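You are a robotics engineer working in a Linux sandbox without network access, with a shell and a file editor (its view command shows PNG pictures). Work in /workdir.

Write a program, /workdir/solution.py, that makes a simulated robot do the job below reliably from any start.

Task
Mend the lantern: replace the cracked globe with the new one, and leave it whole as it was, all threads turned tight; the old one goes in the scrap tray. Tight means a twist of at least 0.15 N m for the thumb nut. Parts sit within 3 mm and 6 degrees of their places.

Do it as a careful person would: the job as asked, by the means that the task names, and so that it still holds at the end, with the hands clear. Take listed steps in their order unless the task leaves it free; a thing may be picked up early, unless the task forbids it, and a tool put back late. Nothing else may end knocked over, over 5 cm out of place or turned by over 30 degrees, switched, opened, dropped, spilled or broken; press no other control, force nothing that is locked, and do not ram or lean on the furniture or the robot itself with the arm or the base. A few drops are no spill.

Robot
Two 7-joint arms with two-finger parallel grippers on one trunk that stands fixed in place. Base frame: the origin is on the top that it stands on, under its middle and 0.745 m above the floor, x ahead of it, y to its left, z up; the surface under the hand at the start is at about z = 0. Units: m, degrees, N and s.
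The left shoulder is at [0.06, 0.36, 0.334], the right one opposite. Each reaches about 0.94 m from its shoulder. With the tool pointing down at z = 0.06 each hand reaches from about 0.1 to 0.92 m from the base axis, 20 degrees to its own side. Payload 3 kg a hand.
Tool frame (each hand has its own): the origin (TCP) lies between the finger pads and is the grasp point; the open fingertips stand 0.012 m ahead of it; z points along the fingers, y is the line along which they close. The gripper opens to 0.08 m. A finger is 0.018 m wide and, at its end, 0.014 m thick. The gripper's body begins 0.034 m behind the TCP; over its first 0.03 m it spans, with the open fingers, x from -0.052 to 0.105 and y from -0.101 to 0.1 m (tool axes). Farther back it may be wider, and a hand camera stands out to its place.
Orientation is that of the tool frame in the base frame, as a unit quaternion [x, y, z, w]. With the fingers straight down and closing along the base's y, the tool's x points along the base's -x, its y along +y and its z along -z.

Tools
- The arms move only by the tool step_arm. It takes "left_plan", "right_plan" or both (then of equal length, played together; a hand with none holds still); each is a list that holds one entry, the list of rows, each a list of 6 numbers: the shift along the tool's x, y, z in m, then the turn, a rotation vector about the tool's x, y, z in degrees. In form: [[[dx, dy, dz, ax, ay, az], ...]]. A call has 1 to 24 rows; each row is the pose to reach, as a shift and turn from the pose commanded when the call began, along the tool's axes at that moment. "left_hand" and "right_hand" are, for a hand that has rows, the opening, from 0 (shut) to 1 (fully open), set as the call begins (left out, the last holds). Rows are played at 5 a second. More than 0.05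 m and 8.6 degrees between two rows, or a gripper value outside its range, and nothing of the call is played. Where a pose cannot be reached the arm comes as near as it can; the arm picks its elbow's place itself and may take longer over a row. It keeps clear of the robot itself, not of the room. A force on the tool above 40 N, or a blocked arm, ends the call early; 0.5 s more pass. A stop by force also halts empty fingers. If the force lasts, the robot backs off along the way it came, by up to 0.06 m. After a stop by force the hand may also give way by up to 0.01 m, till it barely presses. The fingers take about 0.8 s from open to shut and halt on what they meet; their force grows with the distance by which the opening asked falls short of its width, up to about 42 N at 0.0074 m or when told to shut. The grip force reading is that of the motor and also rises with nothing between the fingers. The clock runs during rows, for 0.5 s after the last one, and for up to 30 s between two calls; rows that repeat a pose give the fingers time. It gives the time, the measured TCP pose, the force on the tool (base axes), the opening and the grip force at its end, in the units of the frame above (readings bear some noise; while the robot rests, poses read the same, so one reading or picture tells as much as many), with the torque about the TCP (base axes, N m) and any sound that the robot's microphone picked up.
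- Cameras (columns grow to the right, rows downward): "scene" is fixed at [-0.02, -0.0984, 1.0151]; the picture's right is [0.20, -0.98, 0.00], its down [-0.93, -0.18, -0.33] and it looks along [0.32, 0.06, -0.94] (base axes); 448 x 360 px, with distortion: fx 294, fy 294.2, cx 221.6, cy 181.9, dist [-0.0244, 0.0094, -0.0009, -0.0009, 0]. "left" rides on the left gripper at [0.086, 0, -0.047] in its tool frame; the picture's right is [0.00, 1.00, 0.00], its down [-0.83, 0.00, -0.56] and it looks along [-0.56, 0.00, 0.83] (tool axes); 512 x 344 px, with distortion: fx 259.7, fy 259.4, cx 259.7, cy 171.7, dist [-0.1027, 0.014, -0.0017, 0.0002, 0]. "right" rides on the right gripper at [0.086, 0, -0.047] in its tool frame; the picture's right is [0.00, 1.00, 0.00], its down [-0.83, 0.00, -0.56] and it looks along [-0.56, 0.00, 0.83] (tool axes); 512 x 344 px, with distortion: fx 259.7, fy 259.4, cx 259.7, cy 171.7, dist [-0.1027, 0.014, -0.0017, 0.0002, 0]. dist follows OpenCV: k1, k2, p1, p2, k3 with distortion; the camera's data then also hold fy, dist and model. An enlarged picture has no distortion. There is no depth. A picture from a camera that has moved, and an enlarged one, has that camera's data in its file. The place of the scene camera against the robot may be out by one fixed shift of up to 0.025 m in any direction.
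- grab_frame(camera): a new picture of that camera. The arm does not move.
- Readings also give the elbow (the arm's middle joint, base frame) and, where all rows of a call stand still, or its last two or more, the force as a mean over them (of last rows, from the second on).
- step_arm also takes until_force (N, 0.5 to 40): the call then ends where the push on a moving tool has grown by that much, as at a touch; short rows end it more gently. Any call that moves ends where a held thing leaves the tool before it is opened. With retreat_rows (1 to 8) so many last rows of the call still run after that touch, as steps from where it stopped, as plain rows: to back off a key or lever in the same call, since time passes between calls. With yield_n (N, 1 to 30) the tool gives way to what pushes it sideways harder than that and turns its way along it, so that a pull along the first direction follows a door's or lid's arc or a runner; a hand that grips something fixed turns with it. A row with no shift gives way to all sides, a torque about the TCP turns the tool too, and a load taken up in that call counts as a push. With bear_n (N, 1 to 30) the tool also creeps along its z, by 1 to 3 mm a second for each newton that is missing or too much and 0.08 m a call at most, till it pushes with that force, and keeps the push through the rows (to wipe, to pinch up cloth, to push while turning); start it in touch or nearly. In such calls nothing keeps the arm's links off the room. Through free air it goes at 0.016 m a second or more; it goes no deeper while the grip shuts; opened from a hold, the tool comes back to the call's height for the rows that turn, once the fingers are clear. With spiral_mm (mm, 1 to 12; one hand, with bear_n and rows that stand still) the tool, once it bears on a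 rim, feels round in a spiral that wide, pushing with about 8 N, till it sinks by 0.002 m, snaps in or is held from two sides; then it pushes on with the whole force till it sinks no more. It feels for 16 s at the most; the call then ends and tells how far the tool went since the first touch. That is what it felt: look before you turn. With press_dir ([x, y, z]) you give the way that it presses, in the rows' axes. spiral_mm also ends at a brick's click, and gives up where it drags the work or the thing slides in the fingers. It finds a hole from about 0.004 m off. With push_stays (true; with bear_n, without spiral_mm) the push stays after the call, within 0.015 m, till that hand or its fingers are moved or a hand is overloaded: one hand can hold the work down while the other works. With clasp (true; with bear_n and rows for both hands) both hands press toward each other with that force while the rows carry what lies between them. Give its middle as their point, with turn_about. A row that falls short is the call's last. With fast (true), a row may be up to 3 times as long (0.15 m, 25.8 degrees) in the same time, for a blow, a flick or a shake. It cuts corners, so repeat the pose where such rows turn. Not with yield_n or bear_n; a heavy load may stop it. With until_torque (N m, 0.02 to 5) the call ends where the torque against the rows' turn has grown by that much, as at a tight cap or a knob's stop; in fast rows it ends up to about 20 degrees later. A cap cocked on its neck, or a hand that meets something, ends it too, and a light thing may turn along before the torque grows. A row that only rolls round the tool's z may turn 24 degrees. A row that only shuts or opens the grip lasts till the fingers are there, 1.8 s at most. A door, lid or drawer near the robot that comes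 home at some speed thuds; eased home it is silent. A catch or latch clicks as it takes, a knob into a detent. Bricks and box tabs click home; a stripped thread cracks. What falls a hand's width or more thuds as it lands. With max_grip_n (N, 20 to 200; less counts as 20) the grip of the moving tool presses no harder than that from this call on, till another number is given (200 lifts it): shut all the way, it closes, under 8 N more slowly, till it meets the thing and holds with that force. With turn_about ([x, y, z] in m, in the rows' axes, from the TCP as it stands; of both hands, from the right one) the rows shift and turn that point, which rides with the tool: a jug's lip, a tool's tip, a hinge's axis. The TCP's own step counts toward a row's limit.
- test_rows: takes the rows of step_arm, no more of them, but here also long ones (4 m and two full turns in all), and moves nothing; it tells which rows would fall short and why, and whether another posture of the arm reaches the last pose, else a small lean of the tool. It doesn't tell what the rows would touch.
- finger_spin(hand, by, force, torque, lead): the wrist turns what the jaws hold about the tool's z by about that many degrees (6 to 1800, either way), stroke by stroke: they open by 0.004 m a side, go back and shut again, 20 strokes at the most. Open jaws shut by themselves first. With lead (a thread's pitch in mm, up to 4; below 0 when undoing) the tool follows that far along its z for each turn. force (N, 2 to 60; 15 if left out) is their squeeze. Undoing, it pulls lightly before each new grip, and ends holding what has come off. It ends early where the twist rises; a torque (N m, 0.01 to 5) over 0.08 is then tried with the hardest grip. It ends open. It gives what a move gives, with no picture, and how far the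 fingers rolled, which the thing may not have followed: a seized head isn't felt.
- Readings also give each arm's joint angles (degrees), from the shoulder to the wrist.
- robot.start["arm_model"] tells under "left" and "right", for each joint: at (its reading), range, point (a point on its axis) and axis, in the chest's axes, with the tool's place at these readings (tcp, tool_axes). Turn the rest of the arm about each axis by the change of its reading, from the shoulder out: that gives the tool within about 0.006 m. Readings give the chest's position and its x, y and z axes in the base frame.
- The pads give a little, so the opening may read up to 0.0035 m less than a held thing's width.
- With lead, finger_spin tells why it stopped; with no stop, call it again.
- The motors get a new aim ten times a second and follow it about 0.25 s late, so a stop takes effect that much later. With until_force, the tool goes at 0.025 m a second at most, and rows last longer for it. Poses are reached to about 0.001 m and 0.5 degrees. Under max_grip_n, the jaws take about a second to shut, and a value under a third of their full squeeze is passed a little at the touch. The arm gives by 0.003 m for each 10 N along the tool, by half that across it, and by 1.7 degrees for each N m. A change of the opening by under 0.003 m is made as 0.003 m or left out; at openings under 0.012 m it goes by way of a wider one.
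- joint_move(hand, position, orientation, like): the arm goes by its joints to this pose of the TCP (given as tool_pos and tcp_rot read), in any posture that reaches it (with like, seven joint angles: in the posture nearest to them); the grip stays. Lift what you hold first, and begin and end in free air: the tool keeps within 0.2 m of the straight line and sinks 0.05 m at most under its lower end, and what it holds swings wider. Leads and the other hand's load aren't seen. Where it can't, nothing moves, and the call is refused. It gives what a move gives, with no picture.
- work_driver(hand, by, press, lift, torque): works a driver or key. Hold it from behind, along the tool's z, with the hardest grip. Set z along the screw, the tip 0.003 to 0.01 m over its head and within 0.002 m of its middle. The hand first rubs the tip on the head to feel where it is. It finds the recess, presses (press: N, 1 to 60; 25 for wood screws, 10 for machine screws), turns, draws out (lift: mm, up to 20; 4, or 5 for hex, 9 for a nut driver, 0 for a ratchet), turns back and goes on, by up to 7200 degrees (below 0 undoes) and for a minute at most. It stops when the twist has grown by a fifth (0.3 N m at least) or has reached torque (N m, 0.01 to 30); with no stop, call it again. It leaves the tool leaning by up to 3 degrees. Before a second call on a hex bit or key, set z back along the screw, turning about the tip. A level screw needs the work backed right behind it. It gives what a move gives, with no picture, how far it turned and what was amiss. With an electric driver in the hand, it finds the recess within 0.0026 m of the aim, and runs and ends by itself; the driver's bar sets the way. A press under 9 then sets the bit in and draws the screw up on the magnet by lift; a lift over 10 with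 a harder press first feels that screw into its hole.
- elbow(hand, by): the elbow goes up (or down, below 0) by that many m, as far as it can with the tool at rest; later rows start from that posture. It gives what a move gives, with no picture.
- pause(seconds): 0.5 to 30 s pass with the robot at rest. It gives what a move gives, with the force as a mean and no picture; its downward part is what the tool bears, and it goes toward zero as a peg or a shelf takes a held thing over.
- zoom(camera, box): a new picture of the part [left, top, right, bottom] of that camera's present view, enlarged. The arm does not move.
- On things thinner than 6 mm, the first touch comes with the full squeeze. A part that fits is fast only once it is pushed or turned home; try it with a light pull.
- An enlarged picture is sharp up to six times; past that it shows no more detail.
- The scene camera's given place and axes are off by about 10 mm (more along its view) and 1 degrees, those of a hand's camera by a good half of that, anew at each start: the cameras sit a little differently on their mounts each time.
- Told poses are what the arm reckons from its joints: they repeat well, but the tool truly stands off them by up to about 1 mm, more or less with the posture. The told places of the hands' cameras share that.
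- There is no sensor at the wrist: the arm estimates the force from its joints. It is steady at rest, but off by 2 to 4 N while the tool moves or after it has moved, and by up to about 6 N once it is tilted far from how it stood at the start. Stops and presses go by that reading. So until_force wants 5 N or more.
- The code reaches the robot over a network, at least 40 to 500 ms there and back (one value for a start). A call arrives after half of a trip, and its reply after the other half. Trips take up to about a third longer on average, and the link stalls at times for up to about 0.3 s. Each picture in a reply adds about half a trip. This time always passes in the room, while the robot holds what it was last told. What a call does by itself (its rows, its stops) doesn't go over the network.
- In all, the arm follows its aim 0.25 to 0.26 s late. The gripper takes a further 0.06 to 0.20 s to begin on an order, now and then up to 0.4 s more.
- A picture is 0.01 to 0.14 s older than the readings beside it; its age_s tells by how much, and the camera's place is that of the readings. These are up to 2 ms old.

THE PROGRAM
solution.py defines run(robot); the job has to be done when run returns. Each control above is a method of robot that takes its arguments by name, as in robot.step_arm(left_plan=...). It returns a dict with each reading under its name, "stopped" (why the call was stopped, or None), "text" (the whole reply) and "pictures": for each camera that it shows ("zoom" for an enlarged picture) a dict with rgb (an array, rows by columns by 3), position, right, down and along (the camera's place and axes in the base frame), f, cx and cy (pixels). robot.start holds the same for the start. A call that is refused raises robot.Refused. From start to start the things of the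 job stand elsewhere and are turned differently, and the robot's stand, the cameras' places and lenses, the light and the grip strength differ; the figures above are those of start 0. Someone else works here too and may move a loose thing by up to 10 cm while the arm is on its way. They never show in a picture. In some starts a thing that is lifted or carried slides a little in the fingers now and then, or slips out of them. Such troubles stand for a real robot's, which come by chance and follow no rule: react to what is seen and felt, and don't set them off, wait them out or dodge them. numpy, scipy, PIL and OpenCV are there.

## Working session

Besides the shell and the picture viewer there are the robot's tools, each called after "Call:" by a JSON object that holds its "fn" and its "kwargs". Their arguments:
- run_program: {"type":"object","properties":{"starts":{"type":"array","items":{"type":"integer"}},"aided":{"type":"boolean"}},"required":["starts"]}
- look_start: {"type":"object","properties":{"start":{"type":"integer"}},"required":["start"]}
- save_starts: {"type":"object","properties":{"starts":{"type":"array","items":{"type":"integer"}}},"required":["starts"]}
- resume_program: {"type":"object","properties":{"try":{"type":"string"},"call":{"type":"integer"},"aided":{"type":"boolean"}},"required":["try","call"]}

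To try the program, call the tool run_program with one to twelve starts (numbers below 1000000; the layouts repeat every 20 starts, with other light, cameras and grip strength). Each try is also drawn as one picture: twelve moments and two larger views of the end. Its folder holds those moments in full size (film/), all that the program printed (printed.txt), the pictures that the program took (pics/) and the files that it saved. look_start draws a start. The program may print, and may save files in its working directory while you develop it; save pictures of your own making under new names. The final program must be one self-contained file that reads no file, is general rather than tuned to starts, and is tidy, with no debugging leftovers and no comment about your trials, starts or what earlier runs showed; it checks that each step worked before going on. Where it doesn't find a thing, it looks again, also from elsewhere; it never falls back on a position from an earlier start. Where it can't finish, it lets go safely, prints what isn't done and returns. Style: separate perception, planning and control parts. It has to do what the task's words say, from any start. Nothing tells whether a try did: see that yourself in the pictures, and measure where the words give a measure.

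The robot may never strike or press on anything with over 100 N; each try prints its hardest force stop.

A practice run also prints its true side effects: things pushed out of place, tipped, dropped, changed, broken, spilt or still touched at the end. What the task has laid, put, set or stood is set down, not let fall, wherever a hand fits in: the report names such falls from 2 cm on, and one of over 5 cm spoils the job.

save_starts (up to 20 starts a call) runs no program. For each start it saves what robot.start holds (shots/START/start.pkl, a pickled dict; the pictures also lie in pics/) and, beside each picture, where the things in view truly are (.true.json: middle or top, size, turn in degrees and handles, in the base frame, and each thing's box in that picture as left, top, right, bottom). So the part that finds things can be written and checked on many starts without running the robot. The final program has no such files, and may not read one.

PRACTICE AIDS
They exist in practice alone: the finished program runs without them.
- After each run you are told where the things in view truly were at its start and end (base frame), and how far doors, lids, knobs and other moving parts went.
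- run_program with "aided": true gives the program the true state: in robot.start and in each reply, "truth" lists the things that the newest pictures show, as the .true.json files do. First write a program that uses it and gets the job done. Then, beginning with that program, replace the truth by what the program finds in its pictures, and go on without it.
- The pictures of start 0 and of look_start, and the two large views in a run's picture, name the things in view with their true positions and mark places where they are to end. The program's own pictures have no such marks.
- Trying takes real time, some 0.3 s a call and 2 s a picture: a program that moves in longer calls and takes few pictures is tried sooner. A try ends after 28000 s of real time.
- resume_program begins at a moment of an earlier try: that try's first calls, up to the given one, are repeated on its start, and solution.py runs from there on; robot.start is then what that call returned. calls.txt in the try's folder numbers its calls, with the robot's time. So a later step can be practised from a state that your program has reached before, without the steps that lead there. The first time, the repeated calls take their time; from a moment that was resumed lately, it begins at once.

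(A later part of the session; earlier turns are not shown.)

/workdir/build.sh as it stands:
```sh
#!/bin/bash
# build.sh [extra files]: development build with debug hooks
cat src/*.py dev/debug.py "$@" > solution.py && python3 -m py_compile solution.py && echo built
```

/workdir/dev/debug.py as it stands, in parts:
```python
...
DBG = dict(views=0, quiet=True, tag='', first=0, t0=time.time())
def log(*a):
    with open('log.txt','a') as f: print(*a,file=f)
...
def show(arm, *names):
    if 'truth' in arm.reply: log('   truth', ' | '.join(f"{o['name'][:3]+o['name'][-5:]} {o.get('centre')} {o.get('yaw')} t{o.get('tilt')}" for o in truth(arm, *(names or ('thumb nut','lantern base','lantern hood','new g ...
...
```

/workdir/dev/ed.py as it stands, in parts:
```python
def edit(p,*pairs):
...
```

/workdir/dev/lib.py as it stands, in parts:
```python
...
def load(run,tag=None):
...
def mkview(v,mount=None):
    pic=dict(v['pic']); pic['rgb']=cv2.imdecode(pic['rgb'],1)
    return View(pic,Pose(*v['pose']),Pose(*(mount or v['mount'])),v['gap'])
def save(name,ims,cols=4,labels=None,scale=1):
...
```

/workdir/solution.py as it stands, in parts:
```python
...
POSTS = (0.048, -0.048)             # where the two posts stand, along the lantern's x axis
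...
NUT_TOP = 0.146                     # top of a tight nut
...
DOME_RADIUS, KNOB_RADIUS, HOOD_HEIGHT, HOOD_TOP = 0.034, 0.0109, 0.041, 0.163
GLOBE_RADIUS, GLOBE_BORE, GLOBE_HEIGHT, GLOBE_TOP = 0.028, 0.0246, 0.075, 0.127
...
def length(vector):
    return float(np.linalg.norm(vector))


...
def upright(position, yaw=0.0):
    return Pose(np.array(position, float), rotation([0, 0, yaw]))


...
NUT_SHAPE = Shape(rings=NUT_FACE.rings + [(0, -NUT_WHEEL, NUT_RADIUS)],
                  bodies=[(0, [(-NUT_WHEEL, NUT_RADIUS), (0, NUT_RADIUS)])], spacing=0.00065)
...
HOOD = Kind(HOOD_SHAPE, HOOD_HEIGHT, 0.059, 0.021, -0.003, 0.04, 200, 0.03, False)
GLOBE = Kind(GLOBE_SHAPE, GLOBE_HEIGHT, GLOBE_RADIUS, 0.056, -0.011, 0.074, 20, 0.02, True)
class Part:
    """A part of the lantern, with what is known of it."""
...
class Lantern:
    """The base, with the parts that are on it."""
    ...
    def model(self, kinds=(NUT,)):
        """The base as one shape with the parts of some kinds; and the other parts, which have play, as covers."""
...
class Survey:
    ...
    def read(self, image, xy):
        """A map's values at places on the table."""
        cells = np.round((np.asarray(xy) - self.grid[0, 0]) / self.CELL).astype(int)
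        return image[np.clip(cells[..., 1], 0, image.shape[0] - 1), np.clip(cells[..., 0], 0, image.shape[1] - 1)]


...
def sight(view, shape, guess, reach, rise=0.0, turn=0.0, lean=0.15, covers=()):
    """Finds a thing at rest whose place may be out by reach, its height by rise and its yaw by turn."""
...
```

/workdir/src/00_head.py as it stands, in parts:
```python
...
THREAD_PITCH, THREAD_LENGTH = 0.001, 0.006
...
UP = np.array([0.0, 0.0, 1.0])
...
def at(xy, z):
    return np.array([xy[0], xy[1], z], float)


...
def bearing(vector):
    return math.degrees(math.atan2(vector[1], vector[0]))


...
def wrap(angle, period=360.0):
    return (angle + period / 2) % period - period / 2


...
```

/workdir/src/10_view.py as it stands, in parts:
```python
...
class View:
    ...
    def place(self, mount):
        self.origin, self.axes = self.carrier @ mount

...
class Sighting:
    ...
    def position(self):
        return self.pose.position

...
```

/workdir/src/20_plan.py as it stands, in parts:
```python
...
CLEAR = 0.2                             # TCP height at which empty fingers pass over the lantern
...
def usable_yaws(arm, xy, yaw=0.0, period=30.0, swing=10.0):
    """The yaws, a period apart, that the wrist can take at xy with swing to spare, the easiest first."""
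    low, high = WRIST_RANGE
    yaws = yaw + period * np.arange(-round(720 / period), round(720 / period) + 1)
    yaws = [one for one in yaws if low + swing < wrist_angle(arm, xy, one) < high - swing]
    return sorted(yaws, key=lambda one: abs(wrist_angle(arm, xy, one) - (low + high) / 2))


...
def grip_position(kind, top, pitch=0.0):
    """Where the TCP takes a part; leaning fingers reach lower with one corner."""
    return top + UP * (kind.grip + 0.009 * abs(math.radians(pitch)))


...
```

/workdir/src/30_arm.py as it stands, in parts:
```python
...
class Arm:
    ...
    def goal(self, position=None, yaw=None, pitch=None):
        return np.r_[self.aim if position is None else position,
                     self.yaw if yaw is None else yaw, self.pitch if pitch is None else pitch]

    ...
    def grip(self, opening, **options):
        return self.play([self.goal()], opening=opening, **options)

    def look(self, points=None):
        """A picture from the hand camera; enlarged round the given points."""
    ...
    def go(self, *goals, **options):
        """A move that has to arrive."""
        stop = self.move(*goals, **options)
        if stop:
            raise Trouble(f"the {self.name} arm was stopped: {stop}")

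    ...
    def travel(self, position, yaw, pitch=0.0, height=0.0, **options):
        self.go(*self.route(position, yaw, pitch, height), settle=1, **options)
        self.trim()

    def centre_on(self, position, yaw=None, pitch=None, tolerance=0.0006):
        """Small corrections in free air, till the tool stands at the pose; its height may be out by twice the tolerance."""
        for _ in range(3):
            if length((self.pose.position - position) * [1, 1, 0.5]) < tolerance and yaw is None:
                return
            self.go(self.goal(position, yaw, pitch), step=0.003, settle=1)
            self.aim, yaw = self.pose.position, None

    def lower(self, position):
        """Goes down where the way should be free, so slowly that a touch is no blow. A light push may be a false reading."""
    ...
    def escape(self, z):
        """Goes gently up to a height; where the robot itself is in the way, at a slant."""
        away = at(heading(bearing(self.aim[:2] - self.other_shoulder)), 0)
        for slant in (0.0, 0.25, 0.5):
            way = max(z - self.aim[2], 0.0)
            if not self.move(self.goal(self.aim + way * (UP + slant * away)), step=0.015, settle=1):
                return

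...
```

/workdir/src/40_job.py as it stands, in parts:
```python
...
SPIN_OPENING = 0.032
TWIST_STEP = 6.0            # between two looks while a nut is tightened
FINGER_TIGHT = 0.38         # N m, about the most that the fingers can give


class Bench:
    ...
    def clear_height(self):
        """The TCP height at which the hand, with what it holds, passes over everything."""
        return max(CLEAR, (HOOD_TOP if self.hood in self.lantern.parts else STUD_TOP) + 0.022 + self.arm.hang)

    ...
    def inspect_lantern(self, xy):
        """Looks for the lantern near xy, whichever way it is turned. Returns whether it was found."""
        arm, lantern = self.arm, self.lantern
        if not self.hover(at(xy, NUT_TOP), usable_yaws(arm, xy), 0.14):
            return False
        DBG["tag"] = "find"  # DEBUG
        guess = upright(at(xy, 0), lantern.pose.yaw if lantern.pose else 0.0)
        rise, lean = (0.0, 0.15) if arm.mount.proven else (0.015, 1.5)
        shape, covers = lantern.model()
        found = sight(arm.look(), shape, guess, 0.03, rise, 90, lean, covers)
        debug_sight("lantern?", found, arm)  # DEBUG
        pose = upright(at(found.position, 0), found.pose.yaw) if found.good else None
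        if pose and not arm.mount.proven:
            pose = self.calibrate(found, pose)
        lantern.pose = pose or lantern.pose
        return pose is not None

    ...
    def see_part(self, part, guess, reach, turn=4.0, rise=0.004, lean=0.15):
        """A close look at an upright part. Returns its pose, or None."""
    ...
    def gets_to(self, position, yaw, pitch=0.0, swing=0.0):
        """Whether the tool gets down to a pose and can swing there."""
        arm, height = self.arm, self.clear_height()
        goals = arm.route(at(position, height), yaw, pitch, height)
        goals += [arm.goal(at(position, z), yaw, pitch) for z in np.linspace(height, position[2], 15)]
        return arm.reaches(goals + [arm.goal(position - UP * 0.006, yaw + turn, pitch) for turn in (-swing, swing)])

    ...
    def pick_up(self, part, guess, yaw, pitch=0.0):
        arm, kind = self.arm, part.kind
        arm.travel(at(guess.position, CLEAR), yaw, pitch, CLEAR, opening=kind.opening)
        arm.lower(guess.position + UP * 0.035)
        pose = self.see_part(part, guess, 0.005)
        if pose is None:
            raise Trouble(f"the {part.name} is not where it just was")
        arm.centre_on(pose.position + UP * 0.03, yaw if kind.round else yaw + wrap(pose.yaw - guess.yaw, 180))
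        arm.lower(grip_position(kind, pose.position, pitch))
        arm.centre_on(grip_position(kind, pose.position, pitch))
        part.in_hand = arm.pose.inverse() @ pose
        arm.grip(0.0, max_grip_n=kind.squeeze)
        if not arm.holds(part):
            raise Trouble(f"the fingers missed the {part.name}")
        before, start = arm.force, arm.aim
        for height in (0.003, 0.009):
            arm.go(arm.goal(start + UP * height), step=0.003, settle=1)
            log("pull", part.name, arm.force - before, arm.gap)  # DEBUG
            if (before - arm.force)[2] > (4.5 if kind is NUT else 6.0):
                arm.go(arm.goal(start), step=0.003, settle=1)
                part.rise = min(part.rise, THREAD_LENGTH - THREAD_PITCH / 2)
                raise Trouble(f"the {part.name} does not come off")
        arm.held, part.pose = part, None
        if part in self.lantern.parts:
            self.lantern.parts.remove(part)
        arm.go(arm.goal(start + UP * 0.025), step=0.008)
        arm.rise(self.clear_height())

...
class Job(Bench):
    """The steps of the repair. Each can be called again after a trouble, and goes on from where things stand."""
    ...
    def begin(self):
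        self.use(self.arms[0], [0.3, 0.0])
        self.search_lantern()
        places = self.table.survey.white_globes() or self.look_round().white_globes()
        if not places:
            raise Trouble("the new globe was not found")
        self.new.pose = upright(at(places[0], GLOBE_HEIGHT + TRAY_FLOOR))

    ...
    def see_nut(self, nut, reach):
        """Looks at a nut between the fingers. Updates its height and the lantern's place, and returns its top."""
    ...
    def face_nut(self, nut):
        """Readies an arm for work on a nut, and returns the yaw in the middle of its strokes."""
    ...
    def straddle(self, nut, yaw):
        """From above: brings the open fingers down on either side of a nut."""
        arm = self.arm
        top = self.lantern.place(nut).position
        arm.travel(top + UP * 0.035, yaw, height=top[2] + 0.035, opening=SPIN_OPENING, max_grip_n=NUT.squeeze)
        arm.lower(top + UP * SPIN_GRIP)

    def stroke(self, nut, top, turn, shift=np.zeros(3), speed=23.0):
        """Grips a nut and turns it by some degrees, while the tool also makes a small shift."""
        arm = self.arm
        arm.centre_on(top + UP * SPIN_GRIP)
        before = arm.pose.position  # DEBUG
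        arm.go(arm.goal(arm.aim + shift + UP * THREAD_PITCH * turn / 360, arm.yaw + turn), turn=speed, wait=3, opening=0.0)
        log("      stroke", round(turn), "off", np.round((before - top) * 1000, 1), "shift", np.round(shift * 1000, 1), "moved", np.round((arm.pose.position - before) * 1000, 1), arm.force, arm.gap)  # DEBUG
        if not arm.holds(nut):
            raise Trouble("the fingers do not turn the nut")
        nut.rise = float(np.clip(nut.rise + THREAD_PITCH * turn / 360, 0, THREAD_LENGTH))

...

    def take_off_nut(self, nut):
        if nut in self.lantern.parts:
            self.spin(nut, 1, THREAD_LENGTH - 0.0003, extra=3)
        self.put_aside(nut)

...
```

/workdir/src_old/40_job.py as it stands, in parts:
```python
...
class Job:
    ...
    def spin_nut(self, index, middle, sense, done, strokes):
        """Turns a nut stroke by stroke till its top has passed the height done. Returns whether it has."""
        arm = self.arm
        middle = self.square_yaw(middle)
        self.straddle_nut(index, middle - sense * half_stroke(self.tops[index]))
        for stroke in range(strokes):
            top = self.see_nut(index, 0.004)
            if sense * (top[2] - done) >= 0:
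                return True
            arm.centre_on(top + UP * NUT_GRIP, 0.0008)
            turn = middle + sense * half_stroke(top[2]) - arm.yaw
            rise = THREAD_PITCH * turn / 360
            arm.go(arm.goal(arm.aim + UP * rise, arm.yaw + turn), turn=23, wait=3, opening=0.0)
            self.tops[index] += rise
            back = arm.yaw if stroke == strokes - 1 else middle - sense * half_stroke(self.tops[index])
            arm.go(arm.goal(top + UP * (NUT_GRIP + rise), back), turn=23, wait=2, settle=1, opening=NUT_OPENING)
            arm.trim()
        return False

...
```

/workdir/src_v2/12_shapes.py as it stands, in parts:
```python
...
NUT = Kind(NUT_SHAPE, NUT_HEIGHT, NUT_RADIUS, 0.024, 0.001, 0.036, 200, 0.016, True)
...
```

```bash
cd /workdir
cp -r src src_v3; grep -n "^def sight" -A22 src/15_find.py | head -70; grep -h "along" runs/027_start*/log.txt | awk '{print $2}' | sort -n | awk '{a[NR]=$1} END{print NR,a[1],a[int(NR*0.02)+1],a[int(NR*0.1)],a[int(NR/2)],a[NR]}'; grep -h "^pull" runs/027_start*/log.txt | sed 's/[][]/ /g' | awk '{n=$2; if($2=="thumb"||$2=="cracked"||$2=="new"){print n,$6}else{print n,$5}}' | sort -k1,1 -k2,2n | awk '{a[$1]=a[$1]" "$2} END{for(k in a) print k,a[k]}'; cat dev/lib.py
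```

```text
136:def sight(view, shape, guess, reach, rise=0.0, turn=0.0, lean=0.15, covers=()):
137-    """Finds a thing at rest whose place may be out by reach, its height by rise and its yaw by turn."""
138-    spread = (0.003, 0.003, max(rise, 0.0004), lean, lean, 3.0 if turn else 0.0)
139-    found = []
140-    for share in (0, 0.4, 1):
141-        sighting = Sighting(view, shape, guess, spread, covers=covers)
142-        if share:
143-            sighting.home_in(share * reach, share * rise, share * turn)
144-        found.append(sighting.fit())
145-        if sighting.support > 0.85:
146-            break
147-    return max(found, key=lambda sighting: sighting.support)
148-
149-
150:def sight_held(view, part):
151-    """Finds a part between the fingers; it may have slid, turned, and swung about the line along which they close."""
152-    spin = 0 if part.kind.round else 1
153-    spread, steps = (0.002, 0.0005, 0.003, 0.3, 3.0, 3.0 * spin), (0.001, 1, 0.0007, 1, 1.5, 1.5)
154-    found = []
155-    for searches in ([], [(0, 0, 0.014, 0, 0, 24 * spin)], [(0.006, 0, 0.01, 0, 12, 0), (0.002, 0, 0.002, 0, 0, 12 * spin)]):
156-        sighting = Sighting(view, part.shape, view.carrier @ part.in_hand, spread, view.carrier.axes)
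157-        for reach in searches:
158-            sighting.search(reach, steps)
159-        found.append((sighting.fit().support - 0.03 * len(searches), sighting))
160-    return max(found, key=lambda item: item[0])[1]
490 0.41 0.53 0.58 0.67 0.82
new  -3. -2.8 -2.7 -2.2 -2. -1.7 -1.7 -1.5 -0.9 -0.4 -0.4 -0.3 -0.2 0. 0.2 0.2 0.2 0.3 0.5 1.7
thumb  -3.7 -3.6 -3.3 -3.1 -3.1 -2.9 -2.9 -2.6 -2.5 -2.4 -2.3 -2.2 -2.2 -2.1 -2. -2. -1.9 -1.9 -1.9 -1.9 -1.9 -1.9 -1.8 -1.8 -1.8 -1.7 -1.6 -1.5 -1.5 -1.5 -1.4 -1.4 -1.4 -1.4 -1.4 -1.2 -1.2 -1.2 -1.1 -1.1 -1.1 -1.1 -1. -1. -1. -0.9 -0.9 -0.9 -0.9 -0.9 -0.8 -0.8 -0.7 -0.7 -0.7 -0.6 -0.6 -0.5 -0.5 -0.5 -0.4 -0.4 -0.3 -0.2 -0.2 -0.1 0.2 0.2 0.3 1.1 1.2 2.
cracked  -4.8 -4. -3.9 -3.6 -1.9 -1.7 -1.5 -1.4 -1.3 -1.2 -1.2 -1.1 -1.1 -1.1 -0.9 -0.8 -0.7 -0.1 0. 0.5
hood  -4.3 -3.9 -3.9 -3.7 -3.2 -3. -2.7 -2.6 -2.5 -2.3 -2. -2. -1.9 -1.8 -1.8 -1.7 -1.6 -1.6 -1.5 -1.5 -1.3 -1.2 -1.2 -1.1 -1.1 -0.9 -0.8 -0.8 -0.6 -0.6 -0.6 -0.6 -0.5 -0.4 -0.3 -0.3 -0.2 0.2
# offline helpers: exec sources, load saved views
import glob,pickle,sys,os
import numpy as np, cv2
exec(''.join(open(f).read() for f in sorted(glob.glob('/workdir/src/*.py'))),globals())
np.set_printoptions(precision=4, suppress=True, linewidth=200)
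def log(*a): pass
SC=[]
def debug_scores(x): SC.append(np.round(x,2))
def load(run,tag=None):
    out=[]
    with open(f'/workdir/runs/{run}/views.pkl','rb') as f:
        try:
            while True:
                v=pickle.load(f)
                if tag is None or v['tag'].startswith(tag): out.append(v)
        except EOFError: pass
    return out
def mkview(v,mount=None):
    pic=dict(v['pic']); pic['rgb']=cv2.imdecode(pic['rgb'],1)
    return View(pic,Pose(*v['pose']),Pose(*(mount or v['mount'])),v['gap'])
def save(name,ims,cols=4,labels=None,scale=1):
    ims=[np.clip(i,0,255).astype(np.uint8) for i in ims]; ims=[np.dstack([i]*3) if i.ndim==2 else i for i in ims]
    ims=[cv2.resize(i,None,fx=scale,fy=scale,interpolation=cv2.INTER_AREA) for i in ims]
    h=max(i.shape[0] for i in ims); w=max(i.shape[1] for i in ims); rows=-(-len(ims)//cols)
    out=np.zeros((rows*h,cols*w,3),np.uint8)
    for k,i in enumerate(ims):
        i=np.ascontiguousarray(i)
        if labels: cv2.putText(i,str(labels[k]),(3,13),0,0.45,(255,255,0),1)
        out[k//cols*h:k//cols*h+i.shape[0],k%cols*w:k%cols*w+i.shape[1]]=i
    cv2.imwrite(name,out[...,::-1])
def things(vs):
    T={}
    for v in vs:
        for o in v['truth'] or []:
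            if 'centre' in o: T[o['name']]=o
    return T
def draw(im,view,pts,col=(255,0,255)):
    for p in view.project(np.asarray(pts).reshape(-1,3)):
        if 0<=p[0]<im.shape[1] and 0<=p[1]<im.shape[0]: im[int(p[1]+.5)%im.shape[0],int(p[0]+.5)%im.shape[1]]=col

def overlay(s,k=3,pad=12,size=None):
    w=s.view; pts,_=s.outline(s.pose); px=w.project(s.pose.carry(pts)); px=px[w.holds(px)]
    lo=np.maximum(px.min(0)-pad,0).astype(int); hi=np.minimum(px.max(0)+pad,[w.width,w.height]).astype(int)
    if size: k=min(size[0]/(hi-lo)[0],size[1]/(hi-lo)[1])
    im=np.ascontiguousarray(np.clip(cv2.resize(w.rgb[lo[1]:hi[1],lo[0]:hi[0]],None,fx=k,fy=k,interpolation=cv2.INTER_CUBIC),0,255).astype(np.uint8))
    f=lambda p:tuple(np.round((p-lo+0.5)*k-0.5).astype(int).tolist())
    for p in px: cv2.circle(im,f(p),1,(255,0,0),-1)
    if len(getattr(s,'points',[])):
        q=w.project(s.pose.carry(s.points))
        for p,e in zip(q,s.errors(s.pose)):
            if abs(e)<0.7: cv2.circle(im,f(p),1,(0,255,255),-1)
    return im
```

```bash
cd /workdir; cat > dev/e12.py <<'E'

def run(robot):
    job=Job(robot); job.begin()
    def pull(nut,flip):
        job.face_nut(nut); arm=job.arm
        top=job.lantern.place(nut).position
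        yaws=[y for y in usable_yaws(arm,top,job.lantern.pose.yaw,180,10) if job.gets_to(grip_position(NUT,top),y)]
        if flip>=len(yaws): return
        yaw=yaws[flip]; guess=job.lantern.place(nut)
        arm.travel(at(top,CLEAR),yaw,0,CLEAR,opening=NUT.opening); arm.lower(top+UP*0.035)
        pose=job.see_part(nut,guess,0.005)
        arm.centre_on(pose.position+UP*0.03,yaw); arm.lower(grip_position(NUT,pose.position)); arm.centre_on(grip_position(NUT,pose.position))
        L=job.lantern.pose
        def shot(tag):
            DBG['tag']=f"{tag} {job.nuts.index(nut)} {L.position[0]:.5f} {L.position[1]:.5f} {L.yaw:.2f}"; arm.look()
            log(tag,round(yaw),arm.force-before,arm.gap); show(arm,'thumb nut','lantern base')
        before,start=arm.force,arm.aim
        arm.go(arm.goal(start+UP*0.009),step=0.003,settle=1); shot('level')
        arm.go(arm.goal(start),step=0.003,settle=1); arm.centre_on(grip_position(NUT,pose.position))
        arm.grip(0.0,max_grip_n=200)
        before,start=arm.force,arm.aim
        for h in (0.006,0.009):
            arm.go(arm.goal(start+UP*h),step=0.003,settle=1); shot('stuck%d'%(h*1000))
        arm.go(arm.goal(start),step=0.003,settle=1); arm.grip(NUT.opening); arm.escape(job.clear_height()); shot('after')
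    for nut in job.nuts:
        for flip in (0,1): pull(nut,flip)
E
./build.sh dev/e12.py
```

```text
built
```

Call:
{"fn": "run_program", "kwargs": {"starts": [219,204,213], "aided": true}}

```text
start 219: the program ran to its end; ended at 172 s after 115 calls; force stops 0; side effects: none; picture: runs/037_start219/film.png
truly, at the start (base frame, m): lantern base middle [0.235, -0.069, 0.071], turned -80.0 degrees; new globe middle [0.245, 0.117, 0.042], turned 27.0 degrees; lantern hood middle [0.235, -0.069, 0.143], turned -80.0 degrees; thumb nut middle [0.227, -0.022, 0.139], turned -80.0 degrees; thumb nut middle [0.243, -0.116, 0.139], turned -80.0 degrees; cracked globe middle [0.235, -0.069, 0.09], turned -80.0 degrees; scrap tray top [0.31, -0.263, 0.004], turned -103.0 degrees; leaflet middle [0.586, -0.136, 0.133], turned -86.0 degrees; scrap tray middle [0.31, -0.263, 0.015], turned -103.0 degrees; small tier middle [0.33, -0.57, 0.013], turned -93.0 degrees; parts tray middle [0.273, 0.191, 0.008], turned -82.0 degrees; folded red shorts middle [0.846, 0.257, 0.024], turned 91.0 degrees
truly, at the end (base frame, m): lantern base middle [0.235, -0.067, 0.071], turned -82.0 degrees; new globe middle [0.245, 0.117, 0.042], turned 27.0 degrees; lantern hood middle [0.235, -0.067, 0.143], turned -81.0 degrees; thumb nut middle [0.228, -0.019, 0.139], turned -81.0 degrees; thumb nut middle [0.242, -0.114, 0.139], turned -81.0 degrees; cracked globe middle [0.235, -0.068, 0.09], turned -83.0 degrees; scrap tray top [0.31, -0.263, 0.004], turned -103.0 degrees; parts tray middle [0.273, 0.191, 0.008], turned -82.0 degrees; scrap tray middle [0.31, -0.263, 0.015], turned -103.0 degrees; leaflet middle [0.586, -0.136, 0.133], turned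 -86.0 degrees; small tier middle [0.33, -0.57, 0.013], turned -93.0 degrees

start 204: the program ran to its end; ended at 149 s after 117 calls; force stops 0; side effects: none; picture: runs/037_start204/film.png
truly, at the start (base frame, m): lantern base middle [0.206, -0.2, 0.071], turned -55.0 degrees; new globe middle [0.258, 0.1, 0.042], turned 72.0 degrees; lantern hood middle [0.206, -0.2, 0.143], turned -55.0 degrees; thumb nut middle [0.179, -0.161, 0.139], turned -55.0 degrees; thumb nut middle [0.233, -0.24, 0.139], turned -55.0 degrees; cracked globe middle [0.206, -0.2, 0.09], turned -55.0 degrees; scrap tray top [0.291, -0.405, 0.004], turned -105.0 degrees; scrap tray middle [0.291, -0.405, 0.015], turned -105.0 degrees; leaflet middle [0.537, -0.245, 0.133], turned -83.0 degrees; small tier middle [0.33, -0.67, 0.013], turned -93.0 degrees
truly, at the end (base frame, m): lantern base middle [0.207, -0.201, 0.071], turned -55.0 degrees; new globe middle [0.258, 0.1, 0.042], turned 72.0 degrees; lantern hood middle [0.207, -0.201, 0.143], turned -55.0 degrees; thumb nut middle [0.179, -0.161, 0.139], turned -55.0 degrees; thumb nut middle [0.234, -0.24, 0.139], turned -55.0 degrees; cracked globe middle [0.206, -0.2, 0.09], turned -54.0 degrees; scrap tray middle [0.291, -0.405, 0.015], turned -105.0 degrees; parts tray middle [0.243, 0.104, 0.008], turned -99.0 degrees; small tier middle [0.33, -0.67, 0.013], turned -93.0 degrees; leaflet middle [0.537, -0.245, 0.133], turned -83.0 degrees

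start 213: the program ran to its end; ended at 152 s after 113 calls; force stops 0; side effects: none; picture: runs/037_start213/film.png
truly, at the start (base frame, m): lantern base middle [0.292, -0.058, 0.071], turned -49.0 degrees; new globe middle [0.278, 0.1, 0.042], turned -7.0 degrees; lantern hood middle [0.292, -0.058, 0.143], turned -49.0 degrees; thumb nut middle [0.26, -0.022, 0.139], turned -49.0 degrees; thumb nut middle [0.323, -0.094, 0.139], turned -49.0 degrees; cracked globe middle [0.292, -0.058, 0.09], turned -49.0 degrees; scrap tray top [0.29, -0.342, 0.004], turned -61.0 degrees; leaflet middle [0.543, -0.058, 0.133], turned -90.0 degrees; scrap tray middle [0.29, -0.342, 0.015], turned -61.0 degrees; small tier middle [0.33, -0.57, 0.013], turned -93.0 degrees
truly, at the end (base frame, m): lantern base middle [0.287, -0.053, 0.071], turned -48.0 degrees; new globe middle [0.278, 0.1, 0.042], turned -7.0 degrees; lantern hood middle [0.287, -0.053, 0.143], turned -48.0 degrees; thumb nut middle [0.255, -0.017, 0.139], turned -48.0 degrees; thumb nut middle [0.319, -0.089, 0.139], turned -48.0 degrees; cracked globe middle [0.287, -0.053, 0.09], turned -48.0 degrees; scrap tray top [0.29, -0.342, 0.004], turned -61.0 degrees; parts tray middle [0.269, 0.188, 0.008], turned -80.0 degrees; leaflet middle [0.543, -0.058, 0.133], turned -90.0 degrees; scrap tray middle [0.29, -0.342, 0.015], turned -61.0 degrees; small tier middle [0.33, -0.57, 0.013], turned -93.0 degrees
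```

```bash
cd /workdir; cp proven_028.py solution.py; grep -A1 -E "^(level|stuck)" runs/037_start219/log.txt | grep -v '^--' | cut -c1-200 | head -30
cat > dev/t30.py <<'E'
exec(open('/workdir/dev/lib.py').read())
ims=[];labels=[]
for run in ('037_start219','037_start204','037_start213'):
    for v in load(run):
        tag=v['tag'].split()
        if tag[0] not in('level','stuck6','stuck9'): continue
        i,x,y,yaw=int(tag[1]),*map(float,tag[2:])
        nuts=[Part("thumb nut", NUT, "brass", p, NUT_TOP) for p in POSTS]
        hood=Part("hood", HOOD, "paint", 0, HOOD_TOP); old=Part("cracked globe", GLOBE, "brass", 0, GLOBE_TOP)
        L=Lantern([nuts[1-i],hood,old]); L.pose=upright([x,y,0],yaw)
        view=mkview(v); out=[]
        for kinds,lean in (((NUT,),0.15),((NUT,HOOD),0.15),((NUT,HOOD),0.7),((NUT,HOOD),2.0)):
            shape,covers=L.model(kinds)
            covers.append((NUT_SHAPE,upright(nuts[i].seat+UP*(0.009*(tag[0]!='level')))))
            s=sight(view,shape,L.pose,0.003,0.0,2.0,lean,covers)
            out.append(f"sup {s.support:.2f} n {len(s.points):3d} d {length(s.position-L.pose.position)*1000:4.1f} tilt {s.pose.tilt:.1f}")
        b=[o for o in v['truth'] if o['name']=='lantern base']
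        print(run[-3:],tag[0].ljust(6),i,b and b[0]['tilt'],' | '.join(out))
        if run.endswith('219') and tag[0]!='stuck6': ims.append(view.rgb); labels.append(tag[0])
save('my/t30.png',ims,4,labels,0.8)
E
python3 dev/t30.py
```

```text
level -80 [ 0.8  0.5 -0.7] 0.0357
   truth lan base [0.235, -0.069, 0.071] -80.0 t0 | thub nut [0.227, -0.022, 0.139] -80.0 t0 | thub nut [0.243, -0.116, 0.139] -80.0 t0
stuck6 -80 [ 0.6  1.5 -9.7] 0.024
   truth lan base [0.236, -0.071, 0.072] -80.0 t2 | thub nut [0.227, -0.021, 0.139] -80.0 t2 | thub nut [0.243, -0.116, 0.142] -80.0 t2
stuck9 -80 [-0.1  0.7 -9.7] 0.024
   truth lan base [0.236, -0.073, 0.073] -80.0 t4 | thub nut [0.227, -0.021, 0.138] -80.0 t4 | thub nut [0.243, -0.116, 0.145] -80.0 t4
level -260 [-0.8 -0.3 -1.9] 0.036
   truth lan base [0.237, -0.079, 0.071] -80.0 t0 | thub nut [0.229, -0.031, 0.139] -80.0 t0 | thub nut [0.245, -0.126, 0.139] -80.0 t0
stuck6 -260 [-2.7  1.2 -9.5] 0.024
   truth lan base [0.237, -0.081, 0.072] -81.0 t2 | thub nut [0.229, -0.031, 0.139] -81.0 t2 | thub nut [0.244, -0.126, 0.143] -81.0 t2
stuck9 -260 [-3.6  1.6 -8.8] 0.024
   truth lan base [0.238, -0.083, 0.073] -81.0 t4 | thub nut [0.229, -0.031, 0.138] -81.0 t4 | thub nut [0.245, -0.126, 0.145] -81.0 t4
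level -80 [-0.9  0.6 -3.6] 0.036
   truth lan base [0.239, -0.089, 0.071] -81.0 t0 | thub nut [0.231, -0.041, 0.139] -81.0 t0 | thub nut [0.246, -0.136, 0.139] -81.0 t0
stuck6 -80 [ -0.9  -1.1 -10.5] 0.024
   truth lan base [0.238, -0.086, 0.072] -81.0 t2 | thub nut [0.231, -0.041, 0.143] -81.0 t2 | thub nut [0.246, -0.136, 0.139] -81.0 t2
stuck9 -80 [ -1.1  -1.8 -10. ] 0.024
   truth lan base [0.237, -0.083, 0.074] -81.0 t5 | thub nut [0.231, -0.041, 0.146] -81.0 t5 | thub nut [0.246, -0.136, 0.138] -81.0 t5
level -261 [-0.6  2.2 -2. ] 0.036
   truth lan base [0.237, -0.077, 0.071] -81.0 t0 | thub nut [0.23, -0.029, 0.139] -81.0 t0 | thub nut [0.244, -0.124, 0.139] -81.0 t0
stuck6 -261 [ -0.2  -1.8 -10.3] 0.024
   truth lan base [0.236, -0.074, 0.072] -81.0 t2 | thub nut [0.229, -0.029, 0.142] -81.0 t2 | thub nut [0.243, -0.124, 0.139] -81.0 t2
stuck9 -261 [  0.3  -1.  -10.9] 0.024
   truth lan base [0.236, -0.072, 0.073] -81.0 t4 | thub nut [0.229, -0.029, 0.145] -81.0 t4 | thub nut [0.244, -0.124, 0.138] -81.0 t4Traceback (most recent call last):
  File "/workdir/dev/t30.py", line 6, in <module>
    if tag[0] not in('level','stuck6','stuck9'): continue
       ~~~^^^
IndexError: list index out of range
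```

View /workdir/my/t30.png

```text
The path /workdir/my/t30.png does not exist. Please provide a valid path.
```

```bash
cd /workdir; for t in level stuck6 stuck9; do echo -n "$t: "; grep -h "^$t" runs/037_start*/log.txt | sed 's/[][]/ /g' | awk '{print $5}' | sort -n | tr '\n' ' '; echo; done; echo "free nuts, all aided runs:"; grep -h "^pull thumb" runs/0[12]*_start*/log.txt 2>/dev/null | sed 's/[][]/ /g' | awk '{print $6}' | sort -n | awk '{a[NR]=$1} END{print NR; for(i=1;i<=14;i++) printf "%s ",a[i]; print ""}'; for k in hood cracked new; do echo -n "$k: "; grep -h "^pull $k" runs/0[12]*_start*/log.txt | sed 's/[][]/ /g; s/ globe//' | awk '{print $5}' | sort -n | awk '{a[NR]=$1} END{printf "n=%d: ",NR; for(i=1;i<=8;i++) printf "%s ",a[i]; print ""}'; done; grep -h "Trouble" runs/028_start204/printed.txt
```

```text
level: -3.6 -2. -1.9 -1.8 -1.7 -1.5 -1.4 -1. -1. -0.8 -0.8 -0.7 
stuck6: -10.5 -10.3 -9.8 -9.7 -9.5 -9.5 -9.4 -9. -8.9 -8.5 -8.2 -8. 
stuck9: -10.9 -10. -9.8 -9.7 -9.2 -9.2 -8.8 -8.8 -8.7 -7.7 -7.3 -6.7 
free nuts, all aided runs:
208
-4.5 -4.2 -4. -3.7 -3.7 -3.6 -3.6 -3.5 -3.5 -3.3 -3.3 -3.2 -3.1 -3.1 
hood: n=108: -4.6 -4.3 -3.9 -3.9 -3.7 -3.3 -3.2 -3.2 
cracked: n=56: -4.8 -4.2 -4. -3.9 -3.6 -2.7 -2.4 -2.2 
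new: n=62: -5.1 -4.8 -4.5 -3.9 -3.2 -3.1 -3. -2.8 
Trouble: the left arm was stopped: left hand out of reach, approached as far as the arm can
Trouble: the left arm was stopped: left hand out of reach, approached as far as the arm can
```

```bash
cd /workdir; python3 - <<'E'
from dev.ed import edit
edit('src/40_job.py',
('''FINGER_TIGHT = 0.38         # N m, about the most that the fingers can give
''','''FINGER_TIGHT = 0.38         # N m, about the most that the fingers can give
STILL_FAST = 6.2            # N, a pull that no free part needs, and that is less than the lantern's weight
'''),
('''        for height in (0.003, 0.009):
''','''        if kind is NUT and part in self.lantern.parts and DBG.get("alarms"): before = before + UP * DBG["alarms"].pop(0)  # DEBUG
        for height in (0.006, 0.009):
'''),
('''> (4.5 if kind is NUT else 6.0):''','''> STILL_FAST:'''),
('''        guess = upright(at(xy, 0), lantern.pose.yaw if lantern.pose else 0.0)
        rise, lean = (0.0, 0.15) if arm.mount.proven else (0.015, 1.5)
        shape, covers = lantern.model()
        found = sight(arm.look(), shape, guess, 0.03, rise, 90, lean, covers)
''','''        view, (shape, covers), yaw = arm.look(), lantern.model(), lantern.pose.yaw if lantern.pose else 0.0
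        rise, lean = (0.0, 0.15) if arm.mount.proven else (0.015, 1.5)
        ends_differ = sum(nut in lantern.parts for nut in self.nuts) == 1
        found = max((sight(view, shape, upright(at(xy, 0), yaw + turn), 0.03, rise, 90, lean, covers)
                     for turn in (0, 180)[:1 + ends_differ]), key=lambda sighting: sighting.support)
'''),
('''    def take_off_nut(self, nut):
        if nut in self.lantern.parts:
''','''    def turn_in(self, nut):
        """One stroke down the thread. A nut that has come back on its stud may lock if it is undone at once."""
        self.straddle(nut, self.face_nut(nut) + 30)
        self.stroke(nut, self.see_nut(nut, 0.004), -60, -0.0007 * UP)
        self.arm.grip(SPIN_OPENING)

    def take_off_nut(self, nut):
        if nut in self.lantern.parts:
            if nut.rise > THREAD_LENGTH - THREAD_PITCH:
                self.turn_in(nut)
'''))
E
grep -n "def straddle" -B16 -A8 src/40_job.py | head -60
cat > dev/t31.py <<'E'
exec(open('/workdir/dev/lib.py').read())
# does the end with the nut win, on all overview/find pictures in which one nut is on?
for run in ('027_start129','027_start113','027_start116','027_start120'):
    n=0
    for v in load(run,'overview'):
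        T=[o for o in v['truth'] or [] if 'centre' in o]
        b=[o for o in T if o['name']=='lantern base']
        if not b: continue
        b=b[0]; c=np.array(b['centre'])
        on=[o for o in T if o['name']=='thumb nut' and length(np.array(o['centre'][:2])-c[:2])<0.052 and 0.135<o['centre'][2]<0.147]
        if len(on)!=1: continue
        n+=1
        if n%3: continue
        yaw=bearing(np.array(on[0]['centre'])-c)
        nut=Part("thumb nut", NUT, "brass", POSTS[0], NUT_TOP); nut.rise=on[0]['centre'][2]-0.139
        L=Lantern([nut,Part("hood", HOOD, "paint", 0, HOOD_TOP),Part("g", GLOBE, "brass", 0, GLOBE_TOP)])
        shape,covers=L.model(); view=mkview(v)
        r=[sight(view,shape,upright(at(c[:2]+0.01,0),yaw+60+t),0.03,0,90,0.15,covers) for t in (0,180)]
        print(run,[(round(s.support,2),round(wrap(s.pose.yaw-yaw))) for s in r])
E
python3 dev/t31.py
```

```text
460-
461-    def face_nut(self, nut):
462-        """Readies an arm for work on a nut, and returns the yaw in the middle of its strokes."""
463-        if self.arm.held:
464-            self.park()
465-        for _ in range(2):
466-            place = self.lantern.place(nut).position
467-            self.use(self.arm_for([place]), place)
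468-            self.find_lantern()
469-            if self.arm is self.arm_for([self.lantern.place(nut).position]):
470-                break
471-        return self.work_yaw(nut, 48)
472-
473-    def square(self, yaw):
474-        return yaw + wrap(self.lantern.pose.yaw - yaw, 180)
475-
476:    def straddle(self, nut, yaw):
477-        """From above: brings the open fingers down on either side of a nut."""
478-        arm = self.arm
479-        top = self.lantern.place(nut).position
480-        arm.travel(top + UP * 0.035, yaw, height=top[2] + 0.035, opening=SPIN_OPENING, max_grip_n=NUT.squeeze)
481-        arm.lower(top + UP * SPIN_GRIP)
482-
483-    def stroke(self, nut, top, turn, shift=np.zeros(3), speed=23.0):
484-        """Grips a nut and turns it by some degrees, while the tool also makes a small shift."""
027_start129 [(0.88, -1), (0.55, -180)]
027_start129 [(0.77, 0), (0.44, -176)]
027_start129 [(0.76, 0), (0.5, -74)]
027_start113 [(0.83, 0), (0.52, -139)]
027_start113 [(0.78, 0), (0.44, -174)]
027_start113 [(0.78, 0), (0.56, 180)]
027_start116 [(0.91, 1), (0.65, -178)]
027_start116 [(0.77, 0), (0.5, -95)]
027_start116 [(0.78, 0), (0.53, -179)]
027_start120 [(0.87, 0), (0.58, -179)]
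027_start120 [(0.76, 1), (0.53, -84)]
027_start120 [(0.75, 1), (0.46, -85)]
```

```bash
cd /workdir; python3 - <<'E'
from dev.ed import edit
edit('src/40_job.py',('shift=np.zeros(3), speed=23.0):','shift):'),('arm.yaw + turn), turn=speed, wait=3','arm.yaw + turn), turn=23, wait=3'))
E
grep -n "self.stroke(" src/40_job.py; echo 'DBG["alarms"]=[10,0,10,0]' > dev/e13.py; ./build.sh dev/e13.py
```

```text
512:                self.stroke(nut, top, turn, shift)
523:        self.stroke(nut, self.see_nut(nut, 0.004), -60, -0.0007 * UP)
built
```

Call:
{"fn": "run_program", "kwargs": {"starts": [219,204,200], "aided": true}}

```text
start 219: the program ran to its end; ended at 1776 s after 1019 calls; force stops 0; side effects: none; picture: runs/038_start219/film.png
truly, at the start (base frame, m): lantern base middle [0.235, -0.069, 0.071], turned -80.0 degrees; new globe middle [0.245, 0.117, 0.042], turned 27.0 degrees; lantern hood middle [0.235, -0.069, 0.143], turned -80.0 degrees; thumb nut middle [0.227, -0.022, 0.139], turned -80.0 degrees; thumb nut middle [0.243, -0.116, 0.139], turned -80.0 degrees; cracked globe middle [0.235, -0.069, 0.09], turned -80.0 degrees; scrap tray top [0.31, -0.263, 0.004], turned -103.0 degrees; leaflet middle [0.586, -0.136, 0.133], turned -86.0 degrees; scrap tray middle [0.31, -0.263, 0.015], turned -103.0 degrees; small tier middle [0.33, -0.57, 0.013], turned -93.0 degrees; parts tray middle [0.273, 0.191, 0.008], turned -82.0 degrees; folded red shorts middle [0.846, 0.257, 0.024], turned 91.0 degrees
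truly, at the end (base frame, m): lantern base middle [0.239, -0.07, 0.071], turned -80.0 degrees; new globe middle [0.24, -0.069, 0.09], turned 7.0 degrees; lantern hood middle [0.24, -0.069, 0.143], turned -80.0 degrees; thumb nut middle [0.231, -0.022, 0.139], turned -100.0 degrees; thumb nut middle [0.248, -0.117, 0.139], turned 142.0 degrees; cracked globe middle [0.313, -0.265, 0.042], turned -120.0 degrees; scrap tray top [0.31, -0.263, 0.004], turned -103.0 degrees; small tier middle [0.33, -0.57, 0.013], turned -93.0 degrees; parts tray middle [0.273, 0.19, 0.008], turned -82.0 degrees
Trouble: the thumb nut does not come off
Trouble: the thumb nut does not come off
A nut is tight, at about 0.41 N m.
A nut is tight, at about 0.23 N m.
The lantern is mended.

start 204: the program ran to its end; ended at 1521 s after 935 calls; force stops 0; side effects: none; picture: runs/038_start204/film.png
truly, at the start (base frame, m): lantern base middle [0.206, -0.2, 0.071], turned -55.0 degrees; new globe middle [0.258, 0.1, 0.042], turned 72.0 degrees; lantern hood middle [0.206, -0.2, 0.143], turned -55.0 degrees; thumb nut middle [0.179, -0.161, 0.139], turned -55.0 degrees; thumb nut middle [0.233, -0.24, 0.139], turned -55.0 degrees; cracked globe middle [0.206, -0.2, 0.09], turned -55.0 degrees; scrap tray top [0.291, -0.405, 0.004], turned -105.0 degrees; scrap tray middle [0.291, -0.405, 0.015], turned -105.0 degrees; leaflet middle [0.537, -0.245, 0.133], turned -83.0 degrees; small tier middle [0.33, -0.67, 0.013], turned -93.0 degrees
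truly, at the end (base frame, m): lantern base middle [0.199, -0.205, 0.071], turned -68.0 degrees; new globe middle [0.2, -0.205, 0.09], turned -86.0 degrees; lantern hood middle [0.2, -0.204, 0.143], turned -69.0 degrees; thumb nut middle [0.182, -0.16, 0.139], turned -16.0 degrees; thumb nut middle [0.217, -0.25, 0.139], turned -113.0 degrees; cracked globe middle [0.317, -0.384, 0.042], turned -120.0 degrees; small tier middle [0.33, -0.67, 0.013], turned -93.0 degrees; parts tray middle [0.243, 0.104, 0.008], turned -99.0 degrees
Trouble: the thumb nut does not come off
Trouble: the thumb nut does not come off
Trouble: the left arm was stopped: left hand out of reach, approached as far as the arm can
Trouble: the left arm was stopped: left hand out of reach, approached as far as the arm can
A nut is tight, at about 0.20 N m.
A nut is tight, at about 0.26 N m.
The lantern is mended.

start 200: the program ran to its end; ended at 1718 s after 1206 calls; force stops 0; side effects: none; picture: runs/038_start200/film.png
truly, at the start (base frame, m): lantern base middle [0.147, -0.097, 0.071], turned -145.0 degrees; new globe middle [0.246, 0.236, 0.042], turned 124.0 degrees; lantern hood middle [0.147, -0.097, 0.143], turned -145.0 degrees; thumb nut middle [0.187, -0.07, 0.139], turned -145.0 degrees; thumb nut middle [0.108, -0.124, 0.139], turned -145.0 degrees; cracked globe middle [0.147, -0.097, 0.09], turned -145.0 degrees; scrap tray top [0.305, -0.3, 0.004], turned -107.0 degrees; leaflet middle [0.579, -0.188, 0.133], turned -80.0 degrees; small tier middle [0.33, -0.57, 0.013], turned -93.0 degrees; blue pyjama shorts middle [0.846, -0.101, 0.034], its own corners (two of the hem, then the upper outer ends) [[0.892, -0.112, 0.001], [0.883, 0.018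, 0.001], [0.779, 0.017, 0.006], [0.753, -0.131, 0.002]], the middle of its top edge [0.826, -0.026, 0.001], 18% lying open; scrap tray middle [0.305, -0.3, 0.015], turned -107.0 degrees
truly, at the end (base frame, m): lantern base middle [0.154, -0.098, 0.071], turned -162.0 degrees; new globe middle [0.155, -0.098, 0.09], turned -98.0 degrees; lantern hood middle [0.155, -0.099, 0.143], turned -163.0 degrees; thumb nut middle [0.2, -0.084, 0.139], turned 47.0 degrees; thumb nut middle [0.108, -0.113, 0.139], turned -29.0 degrees; cracked globe middle [0.312, -0.313, 0.042], turned -120.0 degrees; scrap tray top [0.305, -0.3, 0.004], turned -107.0 degrees; small tier middle [0.33, -0.57, 0.013], turned -93.0 degrees; parts tray middle [0.316, 0.195, 0.008], turned -95.0 degrees
Trouble: the thumb nut does not come off
Trouble: the thumb nut does not come off
Trouble: the hood is not where it just was
A nut is tight, at about 0.27 N m.
A nut is tight, at about 0.30 N m.
The lantern is mended.
```

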